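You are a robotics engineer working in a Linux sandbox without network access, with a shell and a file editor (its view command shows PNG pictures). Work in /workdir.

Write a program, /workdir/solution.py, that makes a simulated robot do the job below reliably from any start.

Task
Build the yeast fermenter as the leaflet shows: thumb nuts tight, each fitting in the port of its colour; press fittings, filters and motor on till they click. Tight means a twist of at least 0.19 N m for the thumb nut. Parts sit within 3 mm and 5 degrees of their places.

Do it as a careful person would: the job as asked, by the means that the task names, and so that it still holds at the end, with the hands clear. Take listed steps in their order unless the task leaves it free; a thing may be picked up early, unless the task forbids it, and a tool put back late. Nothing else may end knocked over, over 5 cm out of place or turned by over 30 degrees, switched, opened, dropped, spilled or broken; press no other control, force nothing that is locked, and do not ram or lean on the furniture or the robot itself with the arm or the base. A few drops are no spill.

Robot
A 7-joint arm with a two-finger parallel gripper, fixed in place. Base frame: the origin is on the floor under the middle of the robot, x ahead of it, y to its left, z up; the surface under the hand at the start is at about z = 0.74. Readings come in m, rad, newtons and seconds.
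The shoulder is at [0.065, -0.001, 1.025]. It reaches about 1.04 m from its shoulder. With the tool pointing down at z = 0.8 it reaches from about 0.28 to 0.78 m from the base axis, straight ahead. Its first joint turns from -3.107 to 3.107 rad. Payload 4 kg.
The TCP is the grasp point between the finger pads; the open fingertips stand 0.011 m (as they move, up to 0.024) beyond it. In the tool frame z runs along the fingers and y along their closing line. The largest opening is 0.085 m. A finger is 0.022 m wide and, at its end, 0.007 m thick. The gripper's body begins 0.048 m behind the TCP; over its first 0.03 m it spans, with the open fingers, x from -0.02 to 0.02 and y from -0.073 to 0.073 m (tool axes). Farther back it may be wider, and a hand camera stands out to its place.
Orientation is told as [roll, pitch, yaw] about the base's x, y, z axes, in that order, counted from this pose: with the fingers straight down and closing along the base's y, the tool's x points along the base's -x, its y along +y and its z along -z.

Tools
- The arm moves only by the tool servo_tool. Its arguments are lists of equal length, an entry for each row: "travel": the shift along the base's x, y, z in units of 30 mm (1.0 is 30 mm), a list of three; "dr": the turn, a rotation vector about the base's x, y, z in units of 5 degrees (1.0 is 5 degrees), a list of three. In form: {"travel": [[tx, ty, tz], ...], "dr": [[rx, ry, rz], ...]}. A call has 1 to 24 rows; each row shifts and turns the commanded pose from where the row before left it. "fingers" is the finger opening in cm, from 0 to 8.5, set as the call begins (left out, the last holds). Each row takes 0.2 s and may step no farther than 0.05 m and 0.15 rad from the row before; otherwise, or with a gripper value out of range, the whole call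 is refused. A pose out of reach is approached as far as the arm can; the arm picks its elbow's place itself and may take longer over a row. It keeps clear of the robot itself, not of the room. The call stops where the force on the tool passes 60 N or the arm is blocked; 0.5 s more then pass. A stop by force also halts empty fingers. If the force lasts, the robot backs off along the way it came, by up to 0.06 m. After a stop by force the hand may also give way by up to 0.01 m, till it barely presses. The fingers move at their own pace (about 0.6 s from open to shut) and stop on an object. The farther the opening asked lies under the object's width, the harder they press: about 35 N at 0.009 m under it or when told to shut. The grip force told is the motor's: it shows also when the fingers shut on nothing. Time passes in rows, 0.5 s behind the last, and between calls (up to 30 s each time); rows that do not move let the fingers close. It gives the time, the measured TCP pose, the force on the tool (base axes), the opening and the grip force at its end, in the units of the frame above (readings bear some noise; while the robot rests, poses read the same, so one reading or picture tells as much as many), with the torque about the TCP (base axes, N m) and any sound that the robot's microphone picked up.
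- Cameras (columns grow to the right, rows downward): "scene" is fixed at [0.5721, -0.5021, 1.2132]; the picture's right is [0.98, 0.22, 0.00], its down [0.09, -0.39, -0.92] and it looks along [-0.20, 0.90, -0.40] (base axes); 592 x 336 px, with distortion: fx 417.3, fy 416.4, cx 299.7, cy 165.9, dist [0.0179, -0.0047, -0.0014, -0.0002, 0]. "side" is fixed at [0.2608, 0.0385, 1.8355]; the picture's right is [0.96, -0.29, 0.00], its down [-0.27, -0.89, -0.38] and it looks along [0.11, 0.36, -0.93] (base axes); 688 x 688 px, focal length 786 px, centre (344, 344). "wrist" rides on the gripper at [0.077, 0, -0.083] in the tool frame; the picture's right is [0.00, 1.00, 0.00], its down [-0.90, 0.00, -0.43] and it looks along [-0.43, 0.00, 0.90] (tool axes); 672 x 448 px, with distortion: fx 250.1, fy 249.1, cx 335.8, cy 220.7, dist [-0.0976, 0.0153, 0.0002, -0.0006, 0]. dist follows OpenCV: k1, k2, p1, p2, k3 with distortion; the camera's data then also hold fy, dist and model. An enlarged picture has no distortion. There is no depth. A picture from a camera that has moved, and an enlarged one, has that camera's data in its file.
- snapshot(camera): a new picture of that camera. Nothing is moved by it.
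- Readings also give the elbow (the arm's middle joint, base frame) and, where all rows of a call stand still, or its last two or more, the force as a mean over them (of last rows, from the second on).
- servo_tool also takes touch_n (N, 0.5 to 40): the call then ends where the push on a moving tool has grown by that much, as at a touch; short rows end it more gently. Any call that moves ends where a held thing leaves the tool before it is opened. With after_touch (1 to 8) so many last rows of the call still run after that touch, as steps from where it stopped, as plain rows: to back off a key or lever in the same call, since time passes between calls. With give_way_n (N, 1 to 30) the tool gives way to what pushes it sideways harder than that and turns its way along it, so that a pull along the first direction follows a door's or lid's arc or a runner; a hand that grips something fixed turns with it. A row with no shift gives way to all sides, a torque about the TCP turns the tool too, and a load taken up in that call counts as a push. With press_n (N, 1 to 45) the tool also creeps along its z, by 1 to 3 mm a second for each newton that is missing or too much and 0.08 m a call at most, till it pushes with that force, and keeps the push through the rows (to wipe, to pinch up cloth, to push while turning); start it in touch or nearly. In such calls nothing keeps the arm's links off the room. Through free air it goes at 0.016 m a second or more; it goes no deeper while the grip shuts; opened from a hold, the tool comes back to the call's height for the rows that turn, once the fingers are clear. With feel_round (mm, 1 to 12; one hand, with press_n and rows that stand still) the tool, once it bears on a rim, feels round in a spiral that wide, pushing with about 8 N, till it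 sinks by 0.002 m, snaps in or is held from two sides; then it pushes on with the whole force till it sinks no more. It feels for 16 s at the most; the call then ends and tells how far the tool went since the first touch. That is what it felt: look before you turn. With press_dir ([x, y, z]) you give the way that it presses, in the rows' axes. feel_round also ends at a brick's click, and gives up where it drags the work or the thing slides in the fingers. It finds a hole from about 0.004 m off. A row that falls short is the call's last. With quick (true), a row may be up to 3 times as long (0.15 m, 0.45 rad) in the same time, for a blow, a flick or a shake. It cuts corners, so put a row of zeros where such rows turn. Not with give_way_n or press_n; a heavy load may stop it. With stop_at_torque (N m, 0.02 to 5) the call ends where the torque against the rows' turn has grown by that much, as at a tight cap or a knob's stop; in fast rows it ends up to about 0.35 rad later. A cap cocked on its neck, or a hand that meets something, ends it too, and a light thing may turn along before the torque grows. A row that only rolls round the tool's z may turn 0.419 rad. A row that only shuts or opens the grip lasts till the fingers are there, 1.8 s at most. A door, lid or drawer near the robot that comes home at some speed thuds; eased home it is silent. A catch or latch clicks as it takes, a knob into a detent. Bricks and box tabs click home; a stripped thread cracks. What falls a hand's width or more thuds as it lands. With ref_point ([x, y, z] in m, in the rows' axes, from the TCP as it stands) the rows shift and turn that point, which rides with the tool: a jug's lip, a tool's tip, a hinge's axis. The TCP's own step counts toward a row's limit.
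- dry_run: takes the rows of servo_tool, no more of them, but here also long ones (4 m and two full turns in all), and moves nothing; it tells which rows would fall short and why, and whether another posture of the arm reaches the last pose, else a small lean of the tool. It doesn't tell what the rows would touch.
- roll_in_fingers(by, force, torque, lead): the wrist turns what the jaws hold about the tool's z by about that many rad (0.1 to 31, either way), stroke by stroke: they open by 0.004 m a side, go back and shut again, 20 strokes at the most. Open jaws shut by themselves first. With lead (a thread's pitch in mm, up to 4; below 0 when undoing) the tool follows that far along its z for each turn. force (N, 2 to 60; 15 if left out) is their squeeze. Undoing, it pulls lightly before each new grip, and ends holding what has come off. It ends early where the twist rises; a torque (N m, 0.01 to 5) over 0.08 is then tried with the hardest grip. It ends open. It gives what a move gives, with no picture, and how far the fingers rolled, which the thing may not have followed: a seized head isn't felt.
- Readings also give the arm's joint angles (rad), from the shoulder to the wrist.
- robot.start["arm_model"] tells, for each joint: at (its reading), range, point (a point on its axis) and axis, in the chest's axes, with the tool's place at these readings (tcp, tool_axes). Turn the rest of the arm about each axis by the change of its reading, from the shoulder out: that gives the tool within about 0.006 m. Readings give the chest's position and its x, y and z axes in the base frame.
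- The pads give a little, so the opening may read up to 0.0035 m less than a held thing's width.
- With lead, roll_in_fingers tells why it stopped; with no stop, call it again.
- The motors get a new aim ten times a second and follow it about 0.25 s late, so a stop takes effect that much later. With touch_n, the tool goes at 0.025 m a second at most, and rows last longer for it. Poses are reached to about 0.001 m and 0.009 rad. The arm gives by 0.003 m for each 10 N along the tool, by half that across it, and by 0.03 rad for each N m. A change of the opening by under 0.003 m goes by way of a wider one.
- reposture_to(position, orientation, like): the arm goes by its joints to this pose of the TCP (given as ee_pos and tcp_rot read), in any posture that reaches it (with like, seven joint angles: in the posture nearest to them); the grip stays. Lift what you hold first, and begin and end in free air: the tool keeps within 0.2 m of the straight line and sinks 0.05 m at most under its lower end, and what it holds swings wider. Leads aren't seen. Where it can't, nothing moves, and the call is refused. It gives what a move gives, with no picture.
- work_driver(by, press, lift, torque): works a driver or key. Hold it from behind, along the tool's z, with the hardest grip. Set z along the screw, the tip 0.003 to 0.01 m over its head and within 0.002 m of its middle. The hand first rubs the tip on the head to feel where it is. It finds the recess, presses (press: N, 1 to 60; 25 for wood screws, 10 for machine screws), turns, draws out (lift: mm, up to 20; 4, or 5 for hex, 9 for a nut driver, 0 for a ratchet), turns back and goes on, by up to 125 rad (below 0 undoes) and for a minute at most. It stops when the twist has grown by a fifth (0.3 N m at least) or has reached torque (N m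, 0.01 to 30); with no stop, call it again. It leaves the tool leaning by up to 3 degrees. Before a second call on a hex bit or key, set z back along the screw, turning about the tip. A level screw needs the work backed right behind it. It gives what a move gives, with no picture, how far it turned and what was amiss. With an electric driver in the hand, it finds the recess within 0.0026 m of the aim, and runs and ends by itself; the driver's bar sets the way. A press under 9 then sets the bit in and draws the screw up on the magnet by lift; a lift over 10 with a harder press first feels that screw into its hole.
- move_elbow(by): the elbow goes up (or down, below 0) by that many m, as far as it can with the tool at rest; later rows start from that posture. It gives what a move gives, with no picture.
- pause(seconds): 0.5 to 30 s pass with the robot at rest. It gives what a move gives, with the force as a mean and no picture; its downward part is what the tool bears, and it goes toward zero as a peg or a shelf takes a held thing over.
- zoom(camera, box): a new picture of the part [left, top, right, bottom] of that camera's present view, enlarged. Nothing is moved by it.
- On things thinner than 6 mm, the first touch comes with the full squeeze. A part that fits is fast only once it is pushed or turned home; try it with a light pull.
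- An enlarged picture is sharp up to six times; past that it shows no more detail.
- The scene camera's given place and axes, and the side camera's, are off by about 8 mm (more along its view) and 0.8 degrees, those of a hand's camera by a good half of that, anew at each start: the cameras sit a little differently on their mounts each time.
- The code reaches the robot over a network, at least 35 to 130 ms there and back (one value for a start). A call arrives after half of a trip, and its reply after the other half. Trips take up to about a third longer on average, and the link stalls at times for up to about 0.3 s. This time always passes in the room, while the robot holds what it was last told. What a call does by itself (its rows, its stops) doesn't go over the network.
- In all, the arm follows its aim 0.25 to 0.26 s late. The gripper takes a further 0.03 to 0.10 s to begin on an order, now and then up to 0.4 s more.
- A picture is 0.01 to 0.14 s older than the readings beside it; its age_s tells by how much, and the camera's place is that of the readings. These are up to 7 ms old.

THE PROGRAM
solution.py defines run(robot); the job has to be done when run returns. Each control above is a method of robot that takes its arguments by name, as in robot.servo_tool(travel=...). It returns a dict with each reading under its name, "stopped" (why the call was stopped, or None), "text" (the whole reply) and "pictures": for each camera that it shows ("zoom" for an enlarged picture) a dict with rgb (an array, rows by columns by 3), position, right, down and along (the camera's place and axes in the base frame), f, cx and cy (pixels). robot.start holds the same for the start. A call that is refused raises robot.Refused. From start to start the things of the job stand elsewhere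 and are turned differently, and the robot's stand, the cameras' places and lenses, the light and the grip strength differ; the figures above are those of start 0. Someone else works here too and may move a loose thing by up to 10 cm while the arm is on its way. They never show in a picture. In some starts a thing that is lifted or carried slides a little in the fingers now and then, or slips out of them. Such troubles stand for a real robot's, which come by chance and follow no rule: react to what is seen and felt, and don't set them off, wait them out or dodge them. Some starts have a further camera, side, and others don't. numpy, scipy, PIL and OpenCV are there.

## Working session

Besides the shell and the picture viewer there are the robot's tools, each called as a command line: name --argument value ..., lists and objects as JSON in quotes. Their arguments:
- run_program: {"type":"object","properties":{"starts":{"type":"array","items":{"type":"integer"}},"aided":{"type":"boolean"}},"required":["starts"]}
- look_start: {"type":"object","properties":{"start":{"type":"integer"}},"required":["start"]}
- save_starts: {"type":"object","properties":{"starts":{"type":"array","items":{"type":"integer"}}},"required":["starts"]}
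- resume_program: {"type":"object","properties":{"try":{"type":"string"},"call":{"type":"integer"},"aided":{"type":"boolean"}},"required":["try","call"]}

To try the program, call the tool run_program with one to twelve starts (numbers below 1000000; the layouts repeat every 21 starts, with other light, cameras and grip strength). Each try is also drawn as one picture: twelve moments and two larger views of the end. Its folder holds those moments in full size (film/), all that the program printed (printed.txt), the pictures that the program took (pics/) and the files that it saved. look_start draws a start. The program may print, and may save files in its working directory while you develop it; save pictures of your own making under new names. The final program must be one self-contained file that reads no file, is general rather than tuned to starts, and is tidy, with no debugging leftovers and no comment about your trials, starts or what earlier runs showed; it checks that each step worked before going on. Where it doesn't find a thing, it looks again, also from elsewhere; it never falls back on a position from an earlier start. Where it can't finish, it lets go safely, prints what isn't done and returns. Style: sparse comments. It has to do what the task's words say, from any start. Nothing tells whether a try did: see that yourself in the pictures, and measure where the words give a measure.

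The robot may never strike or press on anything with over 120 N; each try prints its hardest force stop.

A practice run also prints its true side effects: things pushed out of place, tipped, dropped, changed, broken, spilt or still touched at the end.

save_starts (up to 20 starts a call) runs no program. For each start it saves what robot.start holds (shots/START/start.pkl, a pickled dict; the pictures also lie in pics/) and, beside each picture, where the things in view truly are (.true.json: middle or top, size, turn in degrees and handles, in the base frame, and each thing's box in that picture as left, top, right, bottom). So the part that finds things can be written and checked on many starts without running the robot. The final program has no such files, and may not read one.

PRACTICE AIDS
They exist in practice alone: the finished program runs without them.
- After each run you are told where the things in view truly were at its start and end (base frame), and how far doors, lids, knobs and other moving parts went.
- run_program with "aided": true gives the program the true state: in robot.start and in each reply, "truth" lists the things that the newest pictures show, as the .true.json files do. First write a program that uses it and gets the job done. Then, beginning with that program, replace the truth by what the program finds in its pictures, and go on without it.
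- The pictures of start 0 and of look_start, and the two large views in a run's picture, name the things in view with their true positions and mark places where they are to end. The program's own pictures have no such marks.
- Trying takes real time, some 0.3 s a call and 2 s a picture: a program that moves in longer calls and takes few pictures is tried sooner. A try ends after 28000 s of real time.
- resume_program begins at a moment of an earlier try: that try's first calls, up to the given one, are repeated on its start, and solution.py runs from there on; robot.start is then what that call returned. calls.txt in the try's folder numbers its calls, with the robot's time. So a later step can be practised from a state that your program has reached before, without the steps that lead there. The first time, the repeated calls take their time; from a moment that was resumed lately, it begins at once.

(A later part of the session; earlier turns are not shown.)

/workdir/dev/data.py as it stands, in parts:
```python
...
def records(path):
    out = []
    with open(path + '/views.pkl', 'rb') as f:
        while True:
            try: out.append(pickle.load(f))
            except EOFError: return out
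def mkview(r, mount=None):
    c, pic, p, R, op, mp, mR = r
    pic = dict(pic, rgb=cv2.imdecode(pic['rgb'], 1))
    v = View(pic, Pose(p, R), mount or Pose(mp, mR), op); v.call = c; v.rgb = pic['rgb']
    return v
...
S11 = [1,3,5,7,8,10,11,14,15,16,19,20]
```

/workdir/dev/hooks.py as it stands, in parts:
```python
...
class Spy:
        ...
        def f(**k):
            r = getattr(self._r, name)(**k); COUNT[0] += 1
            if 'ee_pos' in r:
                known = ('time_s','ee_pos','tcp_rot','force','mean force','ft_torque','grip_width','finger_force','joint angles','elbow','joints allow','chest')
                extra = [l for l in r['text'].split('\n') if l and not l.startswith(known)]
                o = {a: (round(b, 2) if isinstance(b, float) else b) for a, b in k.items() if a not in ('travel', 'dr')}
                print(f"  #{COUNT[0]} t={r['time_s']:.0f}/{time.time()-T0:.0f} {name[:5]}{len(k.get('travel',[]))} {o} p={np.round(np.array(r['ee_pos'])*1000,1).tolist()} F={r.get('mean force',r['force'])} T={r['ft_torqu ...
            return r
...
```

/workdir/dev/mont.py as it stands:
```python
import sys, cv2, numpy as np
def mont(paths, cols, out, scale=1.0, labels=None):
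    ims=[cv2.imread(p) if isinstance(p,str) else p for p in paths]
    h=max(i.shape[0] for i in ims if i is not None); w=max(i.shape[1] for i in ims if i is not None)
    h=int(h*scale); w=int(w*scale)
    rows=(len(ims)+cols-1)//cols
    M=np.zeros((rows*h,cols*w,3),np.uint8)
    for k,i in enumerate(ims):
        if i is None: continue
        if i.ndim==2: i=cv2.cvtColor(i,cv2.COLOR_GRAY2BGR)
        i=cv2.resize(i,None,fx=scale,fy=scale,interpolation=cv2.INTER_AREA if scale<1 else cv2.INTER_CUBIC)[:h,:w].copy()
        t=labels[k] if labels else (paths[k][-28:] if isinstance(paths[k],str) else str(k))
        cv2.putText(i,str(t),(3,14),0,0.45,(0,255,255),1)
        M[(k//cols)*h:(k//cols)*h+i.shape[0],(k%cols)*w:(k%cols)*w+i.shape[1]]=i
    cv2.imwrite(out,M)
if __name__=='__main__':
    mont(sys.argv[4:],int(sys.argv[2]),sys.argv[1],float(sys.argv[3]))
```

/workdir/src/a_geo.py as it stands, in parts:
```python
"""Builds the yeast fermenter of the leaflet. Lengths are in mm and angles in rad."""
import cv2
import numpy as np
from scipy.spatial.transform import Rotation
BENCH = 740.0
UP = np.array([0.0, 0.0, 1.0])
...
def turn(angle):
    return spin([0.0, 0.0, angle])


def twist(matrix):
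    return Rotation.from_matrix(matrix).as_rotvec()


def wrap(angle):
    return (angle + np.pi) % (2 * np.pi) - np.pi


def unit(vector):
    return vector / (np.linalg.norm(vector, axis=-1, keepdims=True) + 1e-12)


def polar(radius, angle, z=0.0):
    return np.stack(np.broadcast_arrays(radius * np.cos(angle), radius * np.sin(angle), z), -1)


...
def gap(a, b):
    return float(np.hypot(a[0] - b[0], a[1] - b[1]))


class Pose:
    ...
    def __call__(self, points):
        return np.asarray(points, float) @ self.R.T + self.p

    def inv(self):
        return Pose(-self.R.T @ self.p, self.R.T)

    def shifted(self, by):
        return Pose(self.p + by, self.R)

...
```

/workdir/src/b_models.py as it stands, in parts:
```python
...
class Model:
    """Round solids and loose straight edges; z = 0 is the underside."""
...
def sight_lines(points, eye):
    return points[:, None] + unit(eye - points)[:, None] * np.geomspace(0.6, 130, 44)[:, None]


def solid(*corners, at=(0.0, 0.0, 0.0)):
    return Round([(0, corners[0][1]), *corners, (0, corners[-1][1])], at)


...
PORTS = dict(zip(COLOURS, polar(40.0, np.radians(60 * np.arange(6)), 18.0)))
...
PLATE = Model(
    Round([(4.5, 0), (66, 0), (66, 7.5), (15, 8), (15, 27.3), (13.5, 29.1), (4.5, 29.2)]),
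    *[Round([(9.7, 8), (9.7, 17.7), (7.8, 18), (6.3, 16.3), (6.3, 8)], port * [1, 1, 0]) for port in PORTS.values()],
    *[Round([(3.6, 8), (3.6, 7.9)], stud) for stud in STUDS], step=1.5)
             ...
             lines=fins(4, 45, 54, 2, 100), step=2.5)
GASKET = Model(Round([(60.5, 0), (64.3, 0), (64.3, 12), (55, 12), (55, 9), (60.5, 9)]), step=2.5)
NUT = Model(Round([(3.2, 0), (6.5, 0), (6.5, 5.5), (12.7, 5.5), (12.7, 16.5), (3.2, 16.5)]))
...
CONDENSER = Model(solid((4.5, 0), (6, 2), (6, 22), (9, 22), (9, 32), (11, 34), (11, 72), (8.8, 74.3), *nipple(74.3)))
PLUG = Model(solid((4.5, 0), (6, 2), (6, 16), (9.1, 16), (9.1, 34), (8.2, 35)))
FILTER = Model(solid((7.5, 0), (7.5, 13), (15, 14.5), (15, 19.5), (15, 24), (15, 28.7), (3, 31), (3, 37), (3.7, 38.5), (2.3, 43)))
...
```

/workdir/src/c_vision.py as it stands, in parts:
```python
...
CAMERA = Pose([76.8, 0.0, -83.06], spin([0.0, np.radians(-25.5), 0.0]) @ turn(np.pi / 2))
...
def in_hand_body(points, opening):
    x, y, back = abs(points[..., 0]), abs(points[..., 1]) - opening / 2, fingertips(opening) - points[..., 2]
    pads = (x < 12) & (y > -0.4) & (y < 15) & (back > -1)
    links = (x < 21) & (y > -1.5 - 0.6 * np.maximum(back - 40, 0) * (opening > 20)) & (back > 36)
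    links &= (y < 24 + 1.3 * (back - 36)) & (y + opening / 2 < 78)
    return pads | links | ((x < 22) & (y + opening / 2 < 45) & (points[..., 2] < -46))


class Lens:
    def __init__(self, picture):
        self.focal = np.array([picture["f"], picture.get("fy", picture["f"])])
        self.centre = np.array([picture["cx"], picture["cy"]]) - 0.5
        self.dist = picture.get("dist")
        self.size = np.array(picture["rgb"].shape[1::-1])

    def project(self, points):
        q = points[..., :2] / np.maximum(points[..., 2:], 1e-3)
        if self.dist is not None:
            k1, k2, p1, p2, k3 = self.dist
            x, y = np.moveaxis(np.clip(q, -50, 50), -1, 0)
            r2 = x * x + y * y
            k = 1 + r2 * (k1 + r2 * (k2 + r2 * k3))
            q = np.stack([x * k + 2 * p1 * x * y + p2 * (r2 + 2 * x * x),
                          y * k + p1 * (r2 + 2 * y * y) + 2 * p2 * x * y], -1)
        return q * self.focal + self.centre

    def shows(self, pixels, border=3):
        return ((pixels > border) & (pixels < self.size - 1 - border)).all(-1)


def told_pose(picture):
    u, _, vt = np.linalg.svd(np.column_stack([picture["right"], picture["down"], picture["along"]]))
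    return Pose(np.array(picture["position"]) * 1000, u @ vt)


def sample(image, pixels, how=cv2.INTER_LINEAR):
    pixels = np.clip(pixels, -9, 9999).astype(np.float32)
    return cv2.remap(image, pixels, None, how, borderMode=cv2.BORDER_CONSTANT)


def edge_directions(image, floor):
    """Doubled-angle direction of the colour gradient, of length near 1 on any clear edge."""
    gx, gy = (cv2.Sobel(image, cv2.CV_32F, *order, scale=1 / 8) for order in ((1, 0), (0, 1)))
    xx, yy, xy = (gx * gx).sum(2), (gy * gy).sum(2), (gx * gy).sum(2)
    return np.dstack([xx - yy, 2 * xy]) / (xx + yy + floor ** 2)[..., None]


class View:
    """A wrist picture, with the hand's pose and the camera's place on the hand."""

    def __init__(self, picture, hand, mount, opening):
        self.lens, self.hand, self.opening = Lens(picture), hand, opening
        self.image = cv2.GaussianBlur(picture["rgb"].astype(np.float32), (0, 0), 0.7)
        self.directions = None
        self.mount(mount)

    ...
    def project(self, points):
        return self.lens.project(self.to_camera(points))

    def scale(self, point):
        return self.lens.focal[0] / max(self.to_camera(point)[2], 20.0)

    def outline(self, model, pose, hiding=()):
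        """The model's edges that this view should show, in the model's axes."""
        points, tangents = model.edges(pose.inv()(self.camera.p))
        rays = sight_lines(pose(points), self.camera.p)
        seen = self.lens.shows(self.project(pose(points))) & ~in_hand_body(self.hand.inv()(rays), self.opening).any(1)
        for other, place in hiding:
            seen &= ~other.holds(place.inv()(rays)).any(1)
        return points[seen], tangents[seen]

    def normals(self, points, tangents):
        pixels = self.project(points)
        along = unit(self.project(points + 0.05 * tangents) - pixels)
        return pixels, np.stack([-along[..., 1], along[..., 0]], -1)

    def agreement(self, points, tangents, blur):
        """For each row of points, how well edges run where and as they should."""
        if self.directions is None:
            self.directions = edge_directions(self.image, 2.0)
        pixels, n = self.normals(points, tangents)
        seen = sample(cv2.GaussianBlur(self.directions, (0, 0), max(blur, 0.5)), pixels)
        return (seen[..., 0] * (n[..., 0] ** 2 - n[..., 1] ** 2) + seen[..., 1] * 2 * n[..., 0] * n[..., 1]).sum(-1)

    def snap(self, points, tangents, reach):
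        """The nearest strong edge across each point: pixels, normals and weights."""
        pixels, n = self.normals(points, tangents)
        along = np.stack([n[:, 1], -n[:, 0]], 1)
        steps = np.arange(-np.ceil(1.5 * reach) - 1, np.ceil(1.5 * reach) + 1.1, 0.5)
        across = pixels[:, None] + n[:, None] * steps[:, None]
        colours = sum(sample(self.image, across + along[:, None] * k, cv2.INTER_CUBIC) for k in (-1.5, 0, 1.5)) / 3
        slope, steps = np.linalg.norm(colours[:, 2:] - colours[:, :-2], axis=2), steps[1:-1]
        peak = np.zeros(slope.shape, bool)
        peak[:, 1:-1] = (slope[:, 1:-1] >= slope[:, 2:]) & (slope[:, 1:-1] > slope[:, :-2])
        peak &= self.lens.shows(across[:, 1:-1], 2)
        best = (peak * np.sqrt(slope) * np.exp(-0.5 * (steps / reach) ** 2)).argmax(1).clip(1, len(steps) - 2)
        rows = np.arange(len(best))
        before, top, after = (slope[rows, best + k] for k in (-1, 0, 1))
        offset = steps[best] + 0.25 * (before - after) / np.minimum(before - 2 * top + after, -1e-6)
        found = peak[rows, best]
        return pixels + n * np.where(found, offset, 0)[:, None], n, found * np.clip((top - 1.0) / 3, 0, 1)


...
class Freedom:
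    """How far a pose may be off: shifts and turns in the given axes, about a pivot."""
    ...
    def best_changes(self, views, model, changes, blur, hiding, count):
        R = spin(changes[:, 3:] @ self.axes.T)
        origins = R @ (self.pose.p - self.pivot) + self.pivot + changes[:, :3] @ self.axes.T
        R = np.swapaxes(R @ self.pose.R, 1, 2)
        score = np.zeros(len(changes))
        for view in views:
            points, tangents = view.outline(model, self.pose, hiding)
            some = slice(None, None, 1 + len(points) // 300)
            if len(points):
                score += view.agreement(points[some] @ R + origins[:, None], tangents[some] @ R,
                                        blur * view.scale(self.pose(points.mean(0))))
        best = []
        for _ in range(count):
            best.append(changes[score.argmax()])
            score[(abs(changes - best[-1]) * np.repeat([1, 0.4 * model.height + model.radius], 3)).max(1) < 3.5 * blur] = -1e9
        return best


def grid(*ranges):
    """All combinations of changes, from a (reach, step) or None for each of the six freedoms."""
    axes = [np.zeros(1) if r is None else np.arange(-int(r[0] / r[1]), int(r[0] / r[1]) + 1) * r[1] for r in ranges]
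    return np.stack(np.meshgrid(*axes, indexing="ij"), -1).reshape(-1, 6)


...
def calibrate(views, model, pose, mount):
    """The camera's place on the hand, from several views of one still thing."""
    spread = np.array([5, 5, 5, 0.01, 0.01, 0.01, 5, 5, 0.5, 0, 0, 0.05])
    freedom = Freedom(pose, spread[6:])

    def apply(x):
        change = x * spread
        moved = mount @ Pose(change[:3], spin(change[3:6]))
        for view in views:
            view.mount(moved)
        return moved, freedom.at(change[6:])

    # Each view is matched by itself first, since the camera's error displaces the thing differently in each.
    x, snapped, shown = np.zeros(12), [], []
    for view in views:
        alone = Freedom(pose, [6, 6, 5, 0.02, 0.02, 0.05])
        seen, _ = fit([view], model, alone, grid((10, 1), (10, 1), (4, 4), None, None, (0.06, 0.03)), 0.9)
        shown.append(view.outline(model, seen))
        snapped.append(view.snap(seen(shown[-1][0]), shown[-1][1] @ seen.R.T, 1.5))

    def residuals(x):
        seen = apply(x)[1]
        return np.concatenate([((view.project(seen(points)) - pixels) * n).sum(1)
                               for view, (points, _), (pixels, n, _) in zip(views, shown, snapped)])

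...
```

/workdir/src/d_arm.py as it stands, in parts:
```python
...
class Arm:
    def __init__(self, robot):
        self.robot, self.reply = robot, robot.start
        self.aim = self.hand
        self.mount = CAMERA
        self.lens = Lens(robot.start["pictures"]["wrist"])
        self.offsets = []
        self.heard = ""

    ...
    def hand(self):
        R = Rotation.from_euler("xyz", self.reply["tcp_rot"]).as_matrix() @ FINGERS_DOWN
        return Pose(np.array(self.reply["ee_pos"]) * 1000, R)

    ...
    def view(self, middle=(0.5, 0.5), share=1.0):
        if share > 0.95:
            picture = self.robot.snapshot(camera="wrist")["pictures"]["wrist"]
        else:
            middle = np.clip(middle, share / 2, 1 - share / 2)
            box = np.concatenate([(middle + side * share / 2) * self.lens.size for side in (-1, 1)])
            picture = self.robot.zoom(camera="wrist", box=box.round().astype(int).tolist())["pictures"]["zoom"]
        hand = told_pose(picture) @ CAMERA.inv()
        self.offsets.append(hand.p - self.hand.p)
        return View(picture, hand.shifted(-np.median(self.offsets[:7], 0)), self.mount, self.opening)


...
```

```bash
cd /workdir && cat > /tmp/a.py <<'EOF'
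exec(open('/workdir/dev/data.py').read())
import re
for s in S11:
    r=records(f'runs/011_start{s}')
    ee={int(m[1]):np.array(eval(m[2])) for m in re.finditer(r'#(\d+) .* p=(\[.*?\])',open(f'runs/011_start{s}/printed.txt').read())}
    with open(f'runs/011_start{s}/views.pkl','wb') as f:
        for x in r:
            k=max(k for k in ee if k<x[0])
            pickle.dump((x[0],x[1],ee[k])+x[3:],f)
EOF
python3 /tmp/a.py
python3 - <<'EOF'
import re
p='/workdir/src/c_vision.py'; s=open(p).read()
old=s[s.index('class View:'):s.index('    def project(self, points):\n        return self.lens.project(self.to_camera')]
new='''@lru_cache(maxsize=6)
def smoothed(view):
    return cv2.GaussianBlur(view.rgb.astype(np.float32), (0, 0), 0.7)


class View:
    """A wrist picture, with the hand's pose and the camera's place on the hand."""

    def __init__(self, picture, hand, mount, opening):
        self.rgb, self.lens, self.hand, self.opening = picture["rgb"], Lens(picture), hand, opening
        self.mount(mount)

    def mount(self, mount):
        self.camera = self.hand @ mount
        self.to_camera = self.camera.inv()

'''
s=s.replace(old,new)
old=s[s.index('    def agreement('):s.index('    def snap(')]
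new='''    def agreement(self, points, tangents, places, blur):
        """For each row of places, how well edges run there as they do at the points."""
        n = self.normals(points, tangents)[1]
        directions = cv2.GaussianBlur(edge_directions(smoothed(self), 2.0), (0, 0), max(blur, 0.5))
        seen = sample(directions, self.lens.project(places))
        return seen[..., 0] @ (n[:, 0] ** 2 - n[:, 1] ** 2) + seen[..., 1] @ (2 * n[:, 0] * n[:, 1])

'''
s=s.replace(old,new).replace('sample(self.image,','sample(smoothed(self),')
old=s[s.index("        R = np.swapaxes(R @ self.pose.R"):s.index("        best = []")]
new='''        score = np.zeros(len(changes))
        for view in views:
            points, tangents = view.outline(model, self.pose, hiding)
            if len(points):
                points, tangents = (a[::1 + len(points) // 200] for a in (points, tangents))
                turns = (view.to_camera.R @ R @ self.pose.R).astype(np.float32)
                places = (turns.reshape(-1, 3) @ points.T.astype(np.float32)).reshape(len(R), 3, -1)
                places += view.to_camera(origins)[..., None]
                score += view.agreement(self.pose(points), tangents @ self.pose.R.T, np.swapaxes(places, 1, 2),
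                                        blur * view.scale(self.pose(points.mean(0))))
'''
s=s.replace(old,new)
s=s.replace('''        q = points[..., :2] / np.maximum(points[..., 2:], 1e-3)
        if self.dist is not None:
            k1, k2, p1, p2, k3 = self.dist
            x, y = np.moveaxis(np.clip(q, -50, 50), -1, 0)
            r2 = x * x + y * y
            k = 1 + r2 * (k1 + r2 * (k2 + r2 * k3))
            q = np.stack([x * k + 2 * p1 * x * y + p2 * (r2 + 2 * x * x),
                          y * k + p1 * (r2 + 2 * y * y) + 2 * p2 * x * y], -1)
        return q * self.focal + self.centre
''','''        depth = np.maximum(points[..., 2], 1e-3)
        x, y = points[..., 0] / depth, points[..., 1] / depth
        if self.dist is not None:
            k1, k2, p1, p2, k3 = self.dist
            x, y = np.clip(x, -50, 50), np.clip(y, -50, 50)
            r2 = x * x + y * y
            k = 1 + r2 * (k1 + r2 * (k2 + r2 * k3))
            x, y = x * k + 2 * p1 * x * y + p2 * (r2 + 2 * x * x), y * k + p1 * (r2 + 2 * y * y) + 2 * p2 * x * y
        return np.stack([x * self.focal[0] + self.centre[0], y * self.focal[1] + self.centre[1]], -1)
''')
s=s.replace('''        self.focal = np.array([picture["f"], picture.get("fy", picture["f"])])
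        self.centre = np.array([picture["cx"], picture["cy"]]) - 0.5
''','''        self.focal = np.float32([picture["f"], picture.get("fy", picture["f"])])
        self.centre = np.float32([picture["cx"] - 0.5, picture["cy"] - 0.5])
''')
s=s.replace("grid((10, 1), (10, 1), (4, 4), None, None, (0.06, 0.03)), 0.9)","grid((15, 1.5), (15, 1.5), (6, 6), None, None, (0.04, 0.04)), 1.1)")
s=s.replace("spread = np.array([5, 5, 5, 0.01","spread = np.array([6, 6, 9, 0.01").replace("alone = Freedom(pose, [6, 6, 5,","alone = Freedom(pose, [9, 9, 9,")
open(p,'w').write(s)
p='/workdir/src/a_geo.py'; s=open(p).read()
s=s.replace('import cv2\n','from functools import lru_cache\n\nimport cv2\n')
s=s.replace('''        return np.asarray(points, float) @ self.R.T + self.p''','''        points = np.asarray(points, float)
        return (points.reshape(-1, 3) @ self.R.T + self.p).reshape(points.shape)''')
open(p,'w').write(s)
p='/workdir/src/d_arm.py'; s=open(p).read()
s=s.replace('''        hand = told_pose(picture) @ CAMERA.inv()
        self.offsets.append(hand.p - self.hand.p)
        return View(picture, hand.shifted(-np.median(self.offsets[:7], 0)), self.mount, self.opening)''','''        return View(picture, Pose(self.hand.p, camera_axes(picture) @ CAMERA.R.T), self.mount, self.opening)''').replace("        self.offsets = []\n","")
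open(p,'w').write(s)
p='/workdir/src/c_vision.py'; s=open(p).read()
s=s.replace('def told_pose','def camera_axes').replace('return Pose(np.array(picture["position"]) * 1000, u @ vt)','return u @ vt')
open(p,'w').write(s)
EOF
cat > /tmp/a.py <<'EOF'
exec(open('/workdir/dev/data.py').read())
M={}
for s in S11:
    r=records(f'runs/011_start{s}'); tr=pickle.load(open(f'runs/011_start{s}/truth.pkl','rb'))
    t=next(t for t in tr if 'plate' in t['name']); y=np.radians(t['yaw'])
    P=np.array(t['centre'])*1000-turn(y)@[0,11.3,0]; P[2]=740
    vs=[mkview(x) for x in r[1:7]]
    t0=time.time(); c0=time.process_time()
    m,seen,share=calibrate(vs,PLATE,Pose(P+[3,-3,0],turn(y)),CAMERA)
    d=CAMERA.inv()@m
    print(s,f'{time.time()-t0:.1f}s {time.process_time()-c0:.1f}',round(share,2),d.p,np.degrees(twist(d.R)),seen.p-P,round(np.degrees(wrap(seen.yaw-y)),1))
    M[s]=(m.p,m.R)
pickle.dump(M,open('dev/M11.pkl','wb'))
EOF
python3 /tmp/a.py; OPENBLAS_NUM_THREADS=1 python3 /tmp/a.py | head -3
```

```text
1 3.5s 4.5 0.84 [-1.68  0.37 -2.55] [ 0.02 -0.65 -0.22] [-0.46 -0.14  0.04] 0.1
3 4.6s 5.6 0.79 [1.24 1.63 4.39] [-0.25  0.22  0.32] [-0.6  -0.31 -0.07] -0.2
5 4.6s 5.6 0.84 [-6.29  3.4  -0.3 ] [0.27 0.43 0.34] [-0.18 -0.2   0.15] -0.5
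7 3.0s 4.0 0.83 [-1.42 -1.42 -2.64] [0.08 0.46 0.04] [-0.45  0.38  0.07] -0.4
8 3.4s 4.3 0.83 [3.8  2.43 2.84] [-0.04  0.23 -0.46] [-0.72 -0.01  0.  ] 0.4
10 3.6s 4.6 0.81 [-0.53 -5.71  9.33] [-0.43 -0.06  0.21] [ 0.06 -0.45 -0.11] 0.3
11 4.2s 5.2 0.83 [ -6.25  -1.09 -10.47] [ 0.09 -0.11  0.18] [-0.17 -0.06  0.12] -0.1
14 4.6s 5.6 0.84 [ 0.91  2.99 -1.45] [-0.48  0.02  0.03] [ 0.19  0.41 -0.16] -0.4
15 4.1s 4.9 0.86 [-0.22  1.42  3.02] [ 0.08  0.27 -0.13] [-0.64  0.04 -0.49] -0.1
16 5.6s 6.6 0.79 [-0.49 -2.54  1.36] [ 0.37 -0.15 -0.21] [-0.21 -0.73  0.12] -0.3
19 4.7s 5.8 0.84 [ 5.32 -0.15  0.42] [ 0.3   0.03 -0.17] [-0.06  0.12  0.02] 0.4
20 3.9s 4.9 0.81 [-4.38  5.49 12.92] [0.46 0.21 0.15] [-0.12 -0.52 -0.03] -0.1
1 3.7s 3.7 0.84 [-1.68  0.37 -2.55] [ 0.02 -0.65 -0.22] [-0.46 -0.14  0.04] 0.1
3 5.9s 3.7 0.79 [1.24 1.63 4.39] [-0.25  0.22  0.32] [-0.6  -0.31 -0.07] -0.2
5 2.8s 2.8 0.84 [-6.29  3.4  -0.3 ] [0.27 0.43 0.34] [-0.18 -0.2   0.15] -0.5
```

```bash
cd /workdir && cat >> dev/data.py <<'EOF'
def load11(s):
    r=records(f'runs/011_start{s}'); tr=pickle.load(open(f'runs/011_start{s}/truth.pkl','rb'))
    m=Pose(*pickle.load(open('dev/M11.pkl','rb'))[s])
    return r,tr,m
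EOF
cat > /tmp/a.py <<'EOF'
exec(open('/workdir/dev/data.py').read())
from collections import defaultdict
D=defaultdict(list)
for s in S11:
    r,tr,m=load11(s)
    vs=[mkview(x,m) for k,x in enumerate(r[7:]) if k%5]
    def col(name,P):
        for v in vs:
            uv=v.project(P)
            if v.lens.shows(uv).all() and not in_hand_body(v.hand.inv()(sight_lines(P,v.camera.p)),v.opening).any():
                c=np.median(sample(smoothed(v),uv[None])[0],0); D[name].append(c)
    ring=lambda r,z: polar(r,np.arange(12)*np.pi/6,z)
    for t in tr:
        c=np.array(t['centre'])*1000; c[2]=t['foot_top_z'][0]*1000; n=t['name']
        if 'probe' in n: col(n,c+ring(5,134))
        elif 'sparger' in n: col(n,c+ring(6.5,144))
        elif 'nut' in n: col(n,c+ring(8,16.5)); col('bench',c+ring(30,0))
        elif 'gasket' in n: col(n,c+ring(60,12))
        elif 'condenser' in n: col(n,c+ring(7,74))
        elif 'impeller' in n: col(n,c+ring(14,8)); col('tray',c+ring(27,0))
        elif 'spacer' in n: col(n,c+ring(6.7,28))
        elif 'shaft' in n: col(n,c+ring(1.5,135))
        elif 'cage' in n: col(n,c+ring(53,95))
        elif 'plate' in n:
            y=np.radians(t['yaw']); P=Pose(c-turn(y)@[0,11.3,0],turn(y)); col(n,P(ring(56,8)))
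            for k,p in PORTS.items(): col('port '+k,P(p+ring(8.5,0)))
for n,c in D.items():
    c=np.array(c,np.float32); h=cv2.cvtColor(c[None]/255,cv2.COLOR_RGB2HSV)[0]; h[:,0]=(h[:,0]+30)%360-30
    q=np.percentile(h*[1,100,255],[5,25,50,75,95],axis=0).round().astype(int)
    print(f'{n:20s}',len(c),'H',q[:,0],'S',q[:,1],'V',q[:,2])
EOF
python3 /tmp/a.py
```

```text
stirrer shaft        40 H [ 34  45  55 161 191] S [ 1  4  8 10 17] V [ 25 104 116 150 204]
impeller             105 H [ 25  37  46 199 235] S [ 1  5  8 11 20] V [ 11  29 146 200 241]
tray                 94 H [ 22  34  44 191 251] S [ 1  5 10 14 22] V [14 26 47 61 73]
spacer sleeve        46 H [ 32  39  45  84 188] S [ 2  4 10 11 17] V [ 23  83 185 197 220]
baffle cage          17 H [ 32  43  51 174 203] S [ 3  7  9 10 12] V [ 94  96 100 108 116]
rim gasket           22 H [ 6  8  9 10 10] S [59 63 68 70 72] V [111 123 127 142 155]
head plate           35 H [ 13  35  41 186 245] S [ 1  4  9 14 18] V [ 24  33 146 170 202]
port orange          55 H [ 20  22  24  41 197] S [ 4 11 55 65 70] V [ 14  24 132 150 167]
port green           53 H [ 37 113 126 138 202] S [ 2 11 34 40 48] V [ 20  30  88 100 110]
port yellow          53 H [38 43 45 47 84] S [ 4 53 60 65 69] V [ 25 133 149 157 177]
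port blue            52 H [ 27 221 222 223 226] S [ 5 36 48 51 59] V [ 21  93 106 115 131]
port red             53 H [  0   3   6  10 172] S [ 5 31 55 60 65] V [ 10  35 114 129 141]
port white           52 H [ 31  37  43  73 196] S [ 2  5 11 15 19] V [ 12  24 143 162 180]
thumb nut            160 H [ 16  33  45 210 252] S [ 2  5 10 13 21] V [17 28 37 53 79]
bench                147 H [ 36  59  97 140 159] S [ 3 13 16 18 21] V [ 21  29  88 103 123]
acidity probe        30 H [2 3 3 5 5] S [70 72 73 76 78] V [126 138 145 152 165]
oxygen probe         29 H [129 132 136 139 142] S [57 59 61 63 64] V [ 94  99 105 111 115]
temperature probe    20 H [44 45 46 48 50] S [79 80 82 84 85] V [145 163 168 172 191]
sparger tube         17 H [213 216 218 219 220] S [56 63 67 70 73] V [ 83  93  97 106 115]
condenser            42 H [ 26  36  47 187 208] S [ 1  4  9 10 17] V [ 80  93 119 150 185]
```

```bash
cd /workdir && ls runs; for d in runs/00[6-9]* runs/010*; do echo $d $(ls $d | grep -c fit_) $(ls $d | grep pkl | grep -v ck_ | tr '\n' ' '); done; ls runs/010*/ | grep fit_ | tr '\n' ' '
```

```text
003_start0
004_start0
005_start0
006_start0
007_start0
008_start0
009_start0
010_start0
011_start1
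011_start10
011_start11
011_start14
011_start15
011_start16
011_start19
011_start20
011_start3
011_start5
011_start7
011_start8
runs/006_start0 13 fits.pkl
runs/007_start0 12 fits.pkl
runs/008_start0 3 fits.pkl
runs/009_start0 9 fits.pkl
runs/010_start0 27 fits.pkl
fit_122_001_THIN_PROBE_83.jpg fit_128_002_THIN_PROBE_67.jpg fit_138_003_THIN_PROBE_87.jpg fit_140_004_PROBE_91.jpg fit_146_005_PROBE_89.jpg fit_156_006_PROBE_94.jpg fit_158_007_PROBE_83.jpg fit_164_008_PROBE_90.jpg fit_174_009_PROBE_95.jpg fit_176_010_PLUG_83.jpg fit_182_011_PLUG_85.jpg fit_192_012_PLUG_92.jpg fit_194_013_CONDENSER_87.jpg fit_200_014_CONDENSER_68.jpg fit_210_015_CONDENSER_88.jpg fit_212_016_SPARGER_93.jpg fit_218_017_SPARGER_69.jpg fit_228_018_SPARGER_93.jpg fit_230_019_FILTER_89.jpg fit_236_020_FILTER_87.jpg fit_246_021_FILTER_91.jpg fit_248_022_FILTER_92.jpg fit_254_023_FILTER_87.jpg fit_264_024_FILTER_94.jpg fit_266_025_MOTOR_75.jpg fit_273_026_MOTOR_64.jpg fit_283_027_MOTOR_76.jpg 
```

```bash
cd /workdir && python3 - <<'EOF'
p='/workdir/src/c_vision.py'; s=open(p).read()
s=s.replace('''    def outline(self, model, pose, hiding=()):''','''    def shows(self, points):
        """Which of the points lie in the picture, and not behind the hand."""
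        shown = self.lens.shows(self.project(points))
        out = points[shown] - self.camera.p
        depths = np.minimum(np.linspace(30, 170, 36), np.linalg.norm(out, axis=1, keepdims=True) - 0.6)
        rays = self.camera.p + unit(out)[:, None] * depths[..., None]
        shown[shown] = ~in_hand_body(self.hand.inv()(rays), self.opening).any(1)
        return shown

    def outline(self, model, pose, hiding=()):''')
s=s.replace('''        seen = self.lens.shows(self.project(pose(points))) & ~in_hand_body(self.hand.inv()(rays), self.opening).any(1)
''','''        seen = self.shows(pose(points))
''')
open(p,'w').write(s)
p='/workdir/src/b_models.py'; s=open(p).read()
s=s.replace("PLUG = Model(solid((4.5, 0), (6, 2), (6, 16), (9.1, 16), (9.1, 34), (8.2, 35)))","PLUG = Model(solid((4.5, 0), (6, 2), (6, 22), (9.1, 22), (9.1, 43), (8.2, 44)))")
s=s.replace("(60.5, 0), (64.3, 0), (64.3, 12), (55, 12), (55, 9), (60.5, 9)","(60.5, 0), (64.7, 0), (64.7, 12), (55.5, 12), (55.5, 9), (60.5, 9)")
open(p,'w').write(s)
EOF
cat > src/e_search.py <<'EOF'
# ---------------------------------------------------------------- finding things

HUES = dict(red=(3, 11), orange=(24, 10), yellow=(47, 12), green=(132, 26), blue=(218, 22))


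def ramp(value, low, high):
    return np.clip((value - low) / (high - low), 0, 1)


def likeness(rgb, colour, light):
    """From 0 to 1, how well pixels match a named colour; light is the bench's brightness."""
    hue, saturation, value = np.moveaxis(cv2.cvtColor(rgb, cv2.COLOR_RGB2HSV), -1, 0)
    if colour == "black":
        return ramp(value / light, 0.85, 0.65)
    if colour == "white":
        return ramp(value / light, 0.9, 1.25) * ramp(saturation, 0.32, 0.24)
    middle, spread = HUES[colour]
    off = abs((hue - middle + 180) % 360 - 180)
    return ramp(off, spread + 4, spread - 2) * ramp(saturation, 0.27, 0.38) * ramp(value / light, 0.3, 0.45)


def colour_share(views, points, colour, light):
    matches = [likeness(sample(smoothed(view), view.project(points)[None]), colour, light)[0, view.shows(points)] for view in views]
    matches = np.concatenate(matches)
    return float(matches.mean()) if len(matches) else 0.0


class Look:
    """What marks a standing thing from above: rims (radius, height), and a face (colour, inner, outer, height)."""

    def __init__(self, rims, face=None):
        self.rims, self.face = rims, face


class Map:
    """Pictures laid flat on level planes over a square of the bench."""
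    CELL, BLOCK = 1.25, 8

    def __init__(self, views, middle, reach, light):
        self.views, self.light = views, light
        blocks = int(np.ceil(reach / self.CELL / self.BLOCK))
        steps = (np.arange(2 * blocks) - blocks + 0.5) * self.BLOCK * self.CELL
        self.points = np.stack(np.broadcast_arrays(middle[0] + steps, middle[1] + steps[:, None], 0.0), -1)
        self.corner = self.points[0, 0] - np.array([1, 1, 0]) * (self.BLOCK - 1) / 2 * self.CELL
        self.size = 2 * blocks * self.BLOCK

    def layer(self, z, feature):
        """The mean of a feature of the pictures, as they show the plane at this height."""
        total, count = np.zeros((self.size, self.size, 2), np.float32), np.full((self.size, self.size, 1), 0.25, np.float32)
        points = self.points + z * UP
        for view in self.views:
            shown = view.shows(points).astype(np.uint8)
            x, y, w, h = cv2.boundingRect(shown)
            if min(w, h) < 2:
                continue
            fine = (w * self.BLOCK, h * self.BLOCK)
            pixels = cv2.resize(view.project(points[y:y + h, x:x + w]).astype(np.float32), fine)
            weight = ramp(cv2.resize(np.pad(shown[y:y + h, x:x + w], 1).astype(np.float32), None, fx=self.BLOCK, fy=self.BLOCK), 0.7, 1.0)
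            weight = weight[self.BLOCK:-self.BLOCK, self.BLOCK:-self.BLOCK, None]
            flat = cv2.GaussianBlur(sample(view.rgb, pixels).astype(np.float32), (0, 0), 0.8)
            area = np.s_[y * self.BLOCK:(y + h) * self.BLOCK, x * self.BLOCK:(x + w) * self.BLOCK]
            total[area] += weight * feature(flat)
            count[area] += weight
        return total / count

    def around(self, radius):
        steps = np.arange(-int(radius / self.CELL), int(radius / self.CELL) + 1, dtype=np.float32) * self.CELL
        return np.hypot(steps, steps[:, None]), np.arctan2(steps[:, None], steps)

    def scores(self, look, z, blur):
        def matched(image, kernel):
            return cv2.filter2D(np.ascontiguousarray(image), -1, kernel, borderType=cv2.BORDER_CONSTANT)

        score = 0.0
        for height in {height for _, height in look.rims}:
            directions = self.layer(z + height, lambda flat: edge_directions(flat, 2.0))
            for radius in [r for r, h in look.rims if h == height]:
                out, angle = self.around(radius + 3 * blur)
                band = np.exp(-0.5 * ((out - radius) / blur) ** 2)
                band /= band.sum() * len(look.rims)
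                score += matched(directions[..., 0], band * np.cos(2 * angle)) + matched(directions[..., 1], band * np.sin(2 * angle))
        if look.face:
            colour, inner, outer, height = look.face
            match = self.layer(z + height, lambda flat: likeness(flat, colour, self.light)[..., None])[..., 0]
            out = self.around(outer)[0]
            face = ((out >= inner) & (out <= outer)).astype(np.float32)
            score *= matched(match, face / face.sum())
        return score

    def candidates(self, look, z, count, blur=1.0):
        score, found = self.scores(look, z, blur), []
        for _ in range(count):
            _, best, _, cell = cv2.minMaxLoc(score)
            found.append((self.corner + [cell[0] * self.CELL, cell[1] * self.CELL, z], best))
            cv2.circle(score, cell, int(max(8, look.rims[0][0] / 2) / self.CELL), -1, -1)
        return found


EOF
cat > /tmp/a.py <<'EOF'
exec(open('/workdir/dev/data.py').read())
L={'base':(Look([(90,21),(60.5,22),(55.3,22)],('red',56,60,22)),0,None),
'plate':(Look([(66,8),(15,28)],('white',52,64,8)),0,'plate'),
'glass':(Look([(60,120),(60,0)]),0,'glass'),
'cage':(Look([(54.5,95.5),(51.5,95.5),(54.5,15.5)]),0,'cage'),
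'gasket':(Look([(64.7,12),(55.5,12)],('red',57,63,12)),0,'gasket'),
'motor':(Look([(20,73),(5.8,81)],('black',8,17,75)),0,None),
'nut':(Look([(12.7,16.5),(3.2,16.5)],('black',0,11,16.5)),0,'nut'),
'red':(Look([(9.1,134)],('red',0,8,134)),22,'acid'),
'green':(Look([(9.1,134)],('green',0,8,134)),22,'oxy'),
'yellow':(Look([(9.1,134)],('yellow',0,8,134)),22,'temp'),
'blue':(Look([(9.1,144)],('blue',5,8,144)),12,'sparger'),
'cond':(Look([(11,73),(4,81)]),10,'condenser'),
'shaft':(Look([(7,34),(4,131)]),4,'shaft'),
'imp':(Look([(17.5,8),(8.6,14),(4.5,14)]),8,'impeller'),
'spacer':(Look([(8,28),(4.5,28)],('white',5,7.5,28)),8,'spacer'),
'plug':(Look([(9.1,44)],('white',0,8,44)),10,None),
'of':(Look([(15,28.7)],('orange',6,13,30)),8,None),
'bf':(Look([(15,28.7)],('blue',6,13,30)),8,None)}
out={k:[] for k in L}
for s in S11:
    r,tr,m=load11(s)
    vs=[mkview(x,m) for k,x in enumerate(r[7:]) if k%5]
    get=lambda k:[np.array(t['centre'])*1000 for t in tr if k in t['name']]
    mid=(get('glass')[0]+get('shaft')[0])/2
    M=Map(vs,mid,520,100); t0=time.time()
    for k,(look,z,tn) in L.items():
        c=M.candidates(look,BENCH+z,8)
        if tn:
            tp=get(tn); hit=[any(gap(p,t)<(14 if k=='plate' else 4) for t in tp) for p,_ in c]
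            out[k].append(f"{''.join(str(i) for i,h in enumerate(hit) if h) or '-'}:{min([b for (p,b),h in zip(c,hit) if h] or [0])*100:.0f}/{max([b for (p,b),h in zip(c,hit) if not h] or [0])*100:.0f}")
        else: out[k].append(f"{c[0][1]*100:.0f}/{c[1][1]*100:.0f}")
    print(s,round(time.time()-t0,1),end='; ')
print()
for k,v in out.items(): print(f'{k:7s}',' '.join(f'{x:10s}' for x in v))
EOF
python3 /tmp/a.py
```

```text
1 20.6; 3 20.8; 5 21.2; 7 21.8; 8 21.4; 10 20.1; 11 22.1; 14 23.2; 15 24.7; 16 28.3; 19 22.5; 20 19.7; 
base    52/40      49/42      46/17      48/16      52/43      61/40      69/39      54/42      47/39      53/41      67/40      64/40     
plate   0:27/15    0:44/17    -:0/19     2:19/26    0:45/16    0:55/28    0:42/17    0:39/16    0:31/15    0:33/23    0:24/17    0:44/15   
glass   1:45/49    2:35/43    0:48/36    0:44/30    2:38/43    2:37/44    1:40/48    2:38/43    2:40/46    1:40/45    2:39/49    0:40/39   
cage    0:67/50    0:71/38    0:72/36    0:71/27    0:71/40    0:61/42    0:70/53    0:72/43    0:68/49    0:69/40    0:70/52    0:46/32   
gasket  0:83/23    0:77/14    0:30/21    0:29/17    0:80/18    0:83/19    0:85/23    0:77/21    0:83/22    0:65/16    0:83/23    0:82/21   
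motor   71/30      68/27      68/18      71/15      20/15      63/22      39/18      19/15      22/21      69/21      70/26      64/29     
nut     02:33/36   01:66/34   6:18/35    01:36/34   0:75/32    017:25/28  01:60/33   0:74/30    0:78/25    01:68/28   0:67/35    01:71/30  
red     0:64/35    0:66/28    0:69/9     0:74/7     0:72/21    0:70/18    0:69/14    0:76/17    0:67/29    0:65/26    0:64/28    0:67/18   
green   0:55/14    0:62/17    0:64/21    0:66/17    0:66/18    0:64/16    0:62/14    0:68/23    0:60/15    0:66/14    0:60/19    0:58/14   
yellow  0:72/21    0:70/18    0:70/26    0:68/40    0:70/16    0:57/18    -:0/10     0:70/31    0:65/11    0:58/20    0:69/18    0:62/19   
blue    0:38/14    0:39/22    0:36/18    0:30/19    0:36/14    0:17/15    -:0/18     0:34/20    0:35/15    -:0/24     0:41/24    1:28/72   
cond    -:0/82     3:61/71    4:49/80    5:48/81    -:0/78     1:52/66    6:41/68    -:0/83     -:0/80     -:0/81     3:53/80    2:47/71   
shaft   -:0/52     4:39/59    4:42/46    3:42/54    -:0/70     1:43/48    0:43/37    3:47/49    -:0/58     -:0/50     1:43/43    0:47/44   
imp     2:57/66    1:58/65    1:64/65    17:46/62   0:62/61    0:60/53    01:63/55   3:62/64    04:54/60   24:57/62   03:57/62   0:60/60   
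spacer  -:0/54     0:75/53    0:82/55    0:83/58    -:0/54     0:78/52    0:81/36    0:81/58    -:0/55     0:81/60    0:79/56    0:73/52   
plug    88/36      68/54      40/31      78/48      84/41      70/57      63/30      75/51      84/44      74/52      77/42      70/54     
of      46/15      5/5        68/34      70/37      58/19      69/33      72/35      63/24      58/23      64/27      65/30      7/6       
bf      13/9       18/18      71/27      67/28      15/8       52/30      72/23      65/21      32/12      70/35      66/26      75/23     
```

```bash
cd /workdir && cat > /tmp/a.py <<'EOF'
exec(open('/workdir/dev/data.py').read())
ims=[]
for s in (1,5,15,19,20,10):
    r,tr,m=load11(s)
    vs=[mkview(x,m) for k,x in enumerate(r[7:]) if k%5]
    get=lambda k:[np.array(t['centre'])*1000 for t in tr if k in t['name']]
    mid=(get('glass')[0]+get('shaft')[0])/2
    M=Map(vs,mid,560,100)
    a=M.layer(BENCH,lambda f:f[...,:2]); b=M.layer(BENCH,lambda f:np.dstack([f[...,2],255*likeness(f,'white',100)]))
    im=np.dstack([b[...,0],a[...,1],a[...,0]]).clip(0,255).astype(np.uint8)
    w=(cv2.blur(b[...,1],(15,15))>150).astype(np.uint8)
    cs=cv2.findContours(w,cv2.RETR_EXTERNAL,cv2.CHAIN_APPROX_SIMPLE)[0]
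    cv2.drawContours(im,cs,-1,(255,0,255),2)
    ims.append(im[::-1].copy())
mont(ims,3,'/tmp/o.png',0.58)
EOF
python3 /tmp/a.py
```

```text
(no output)
```

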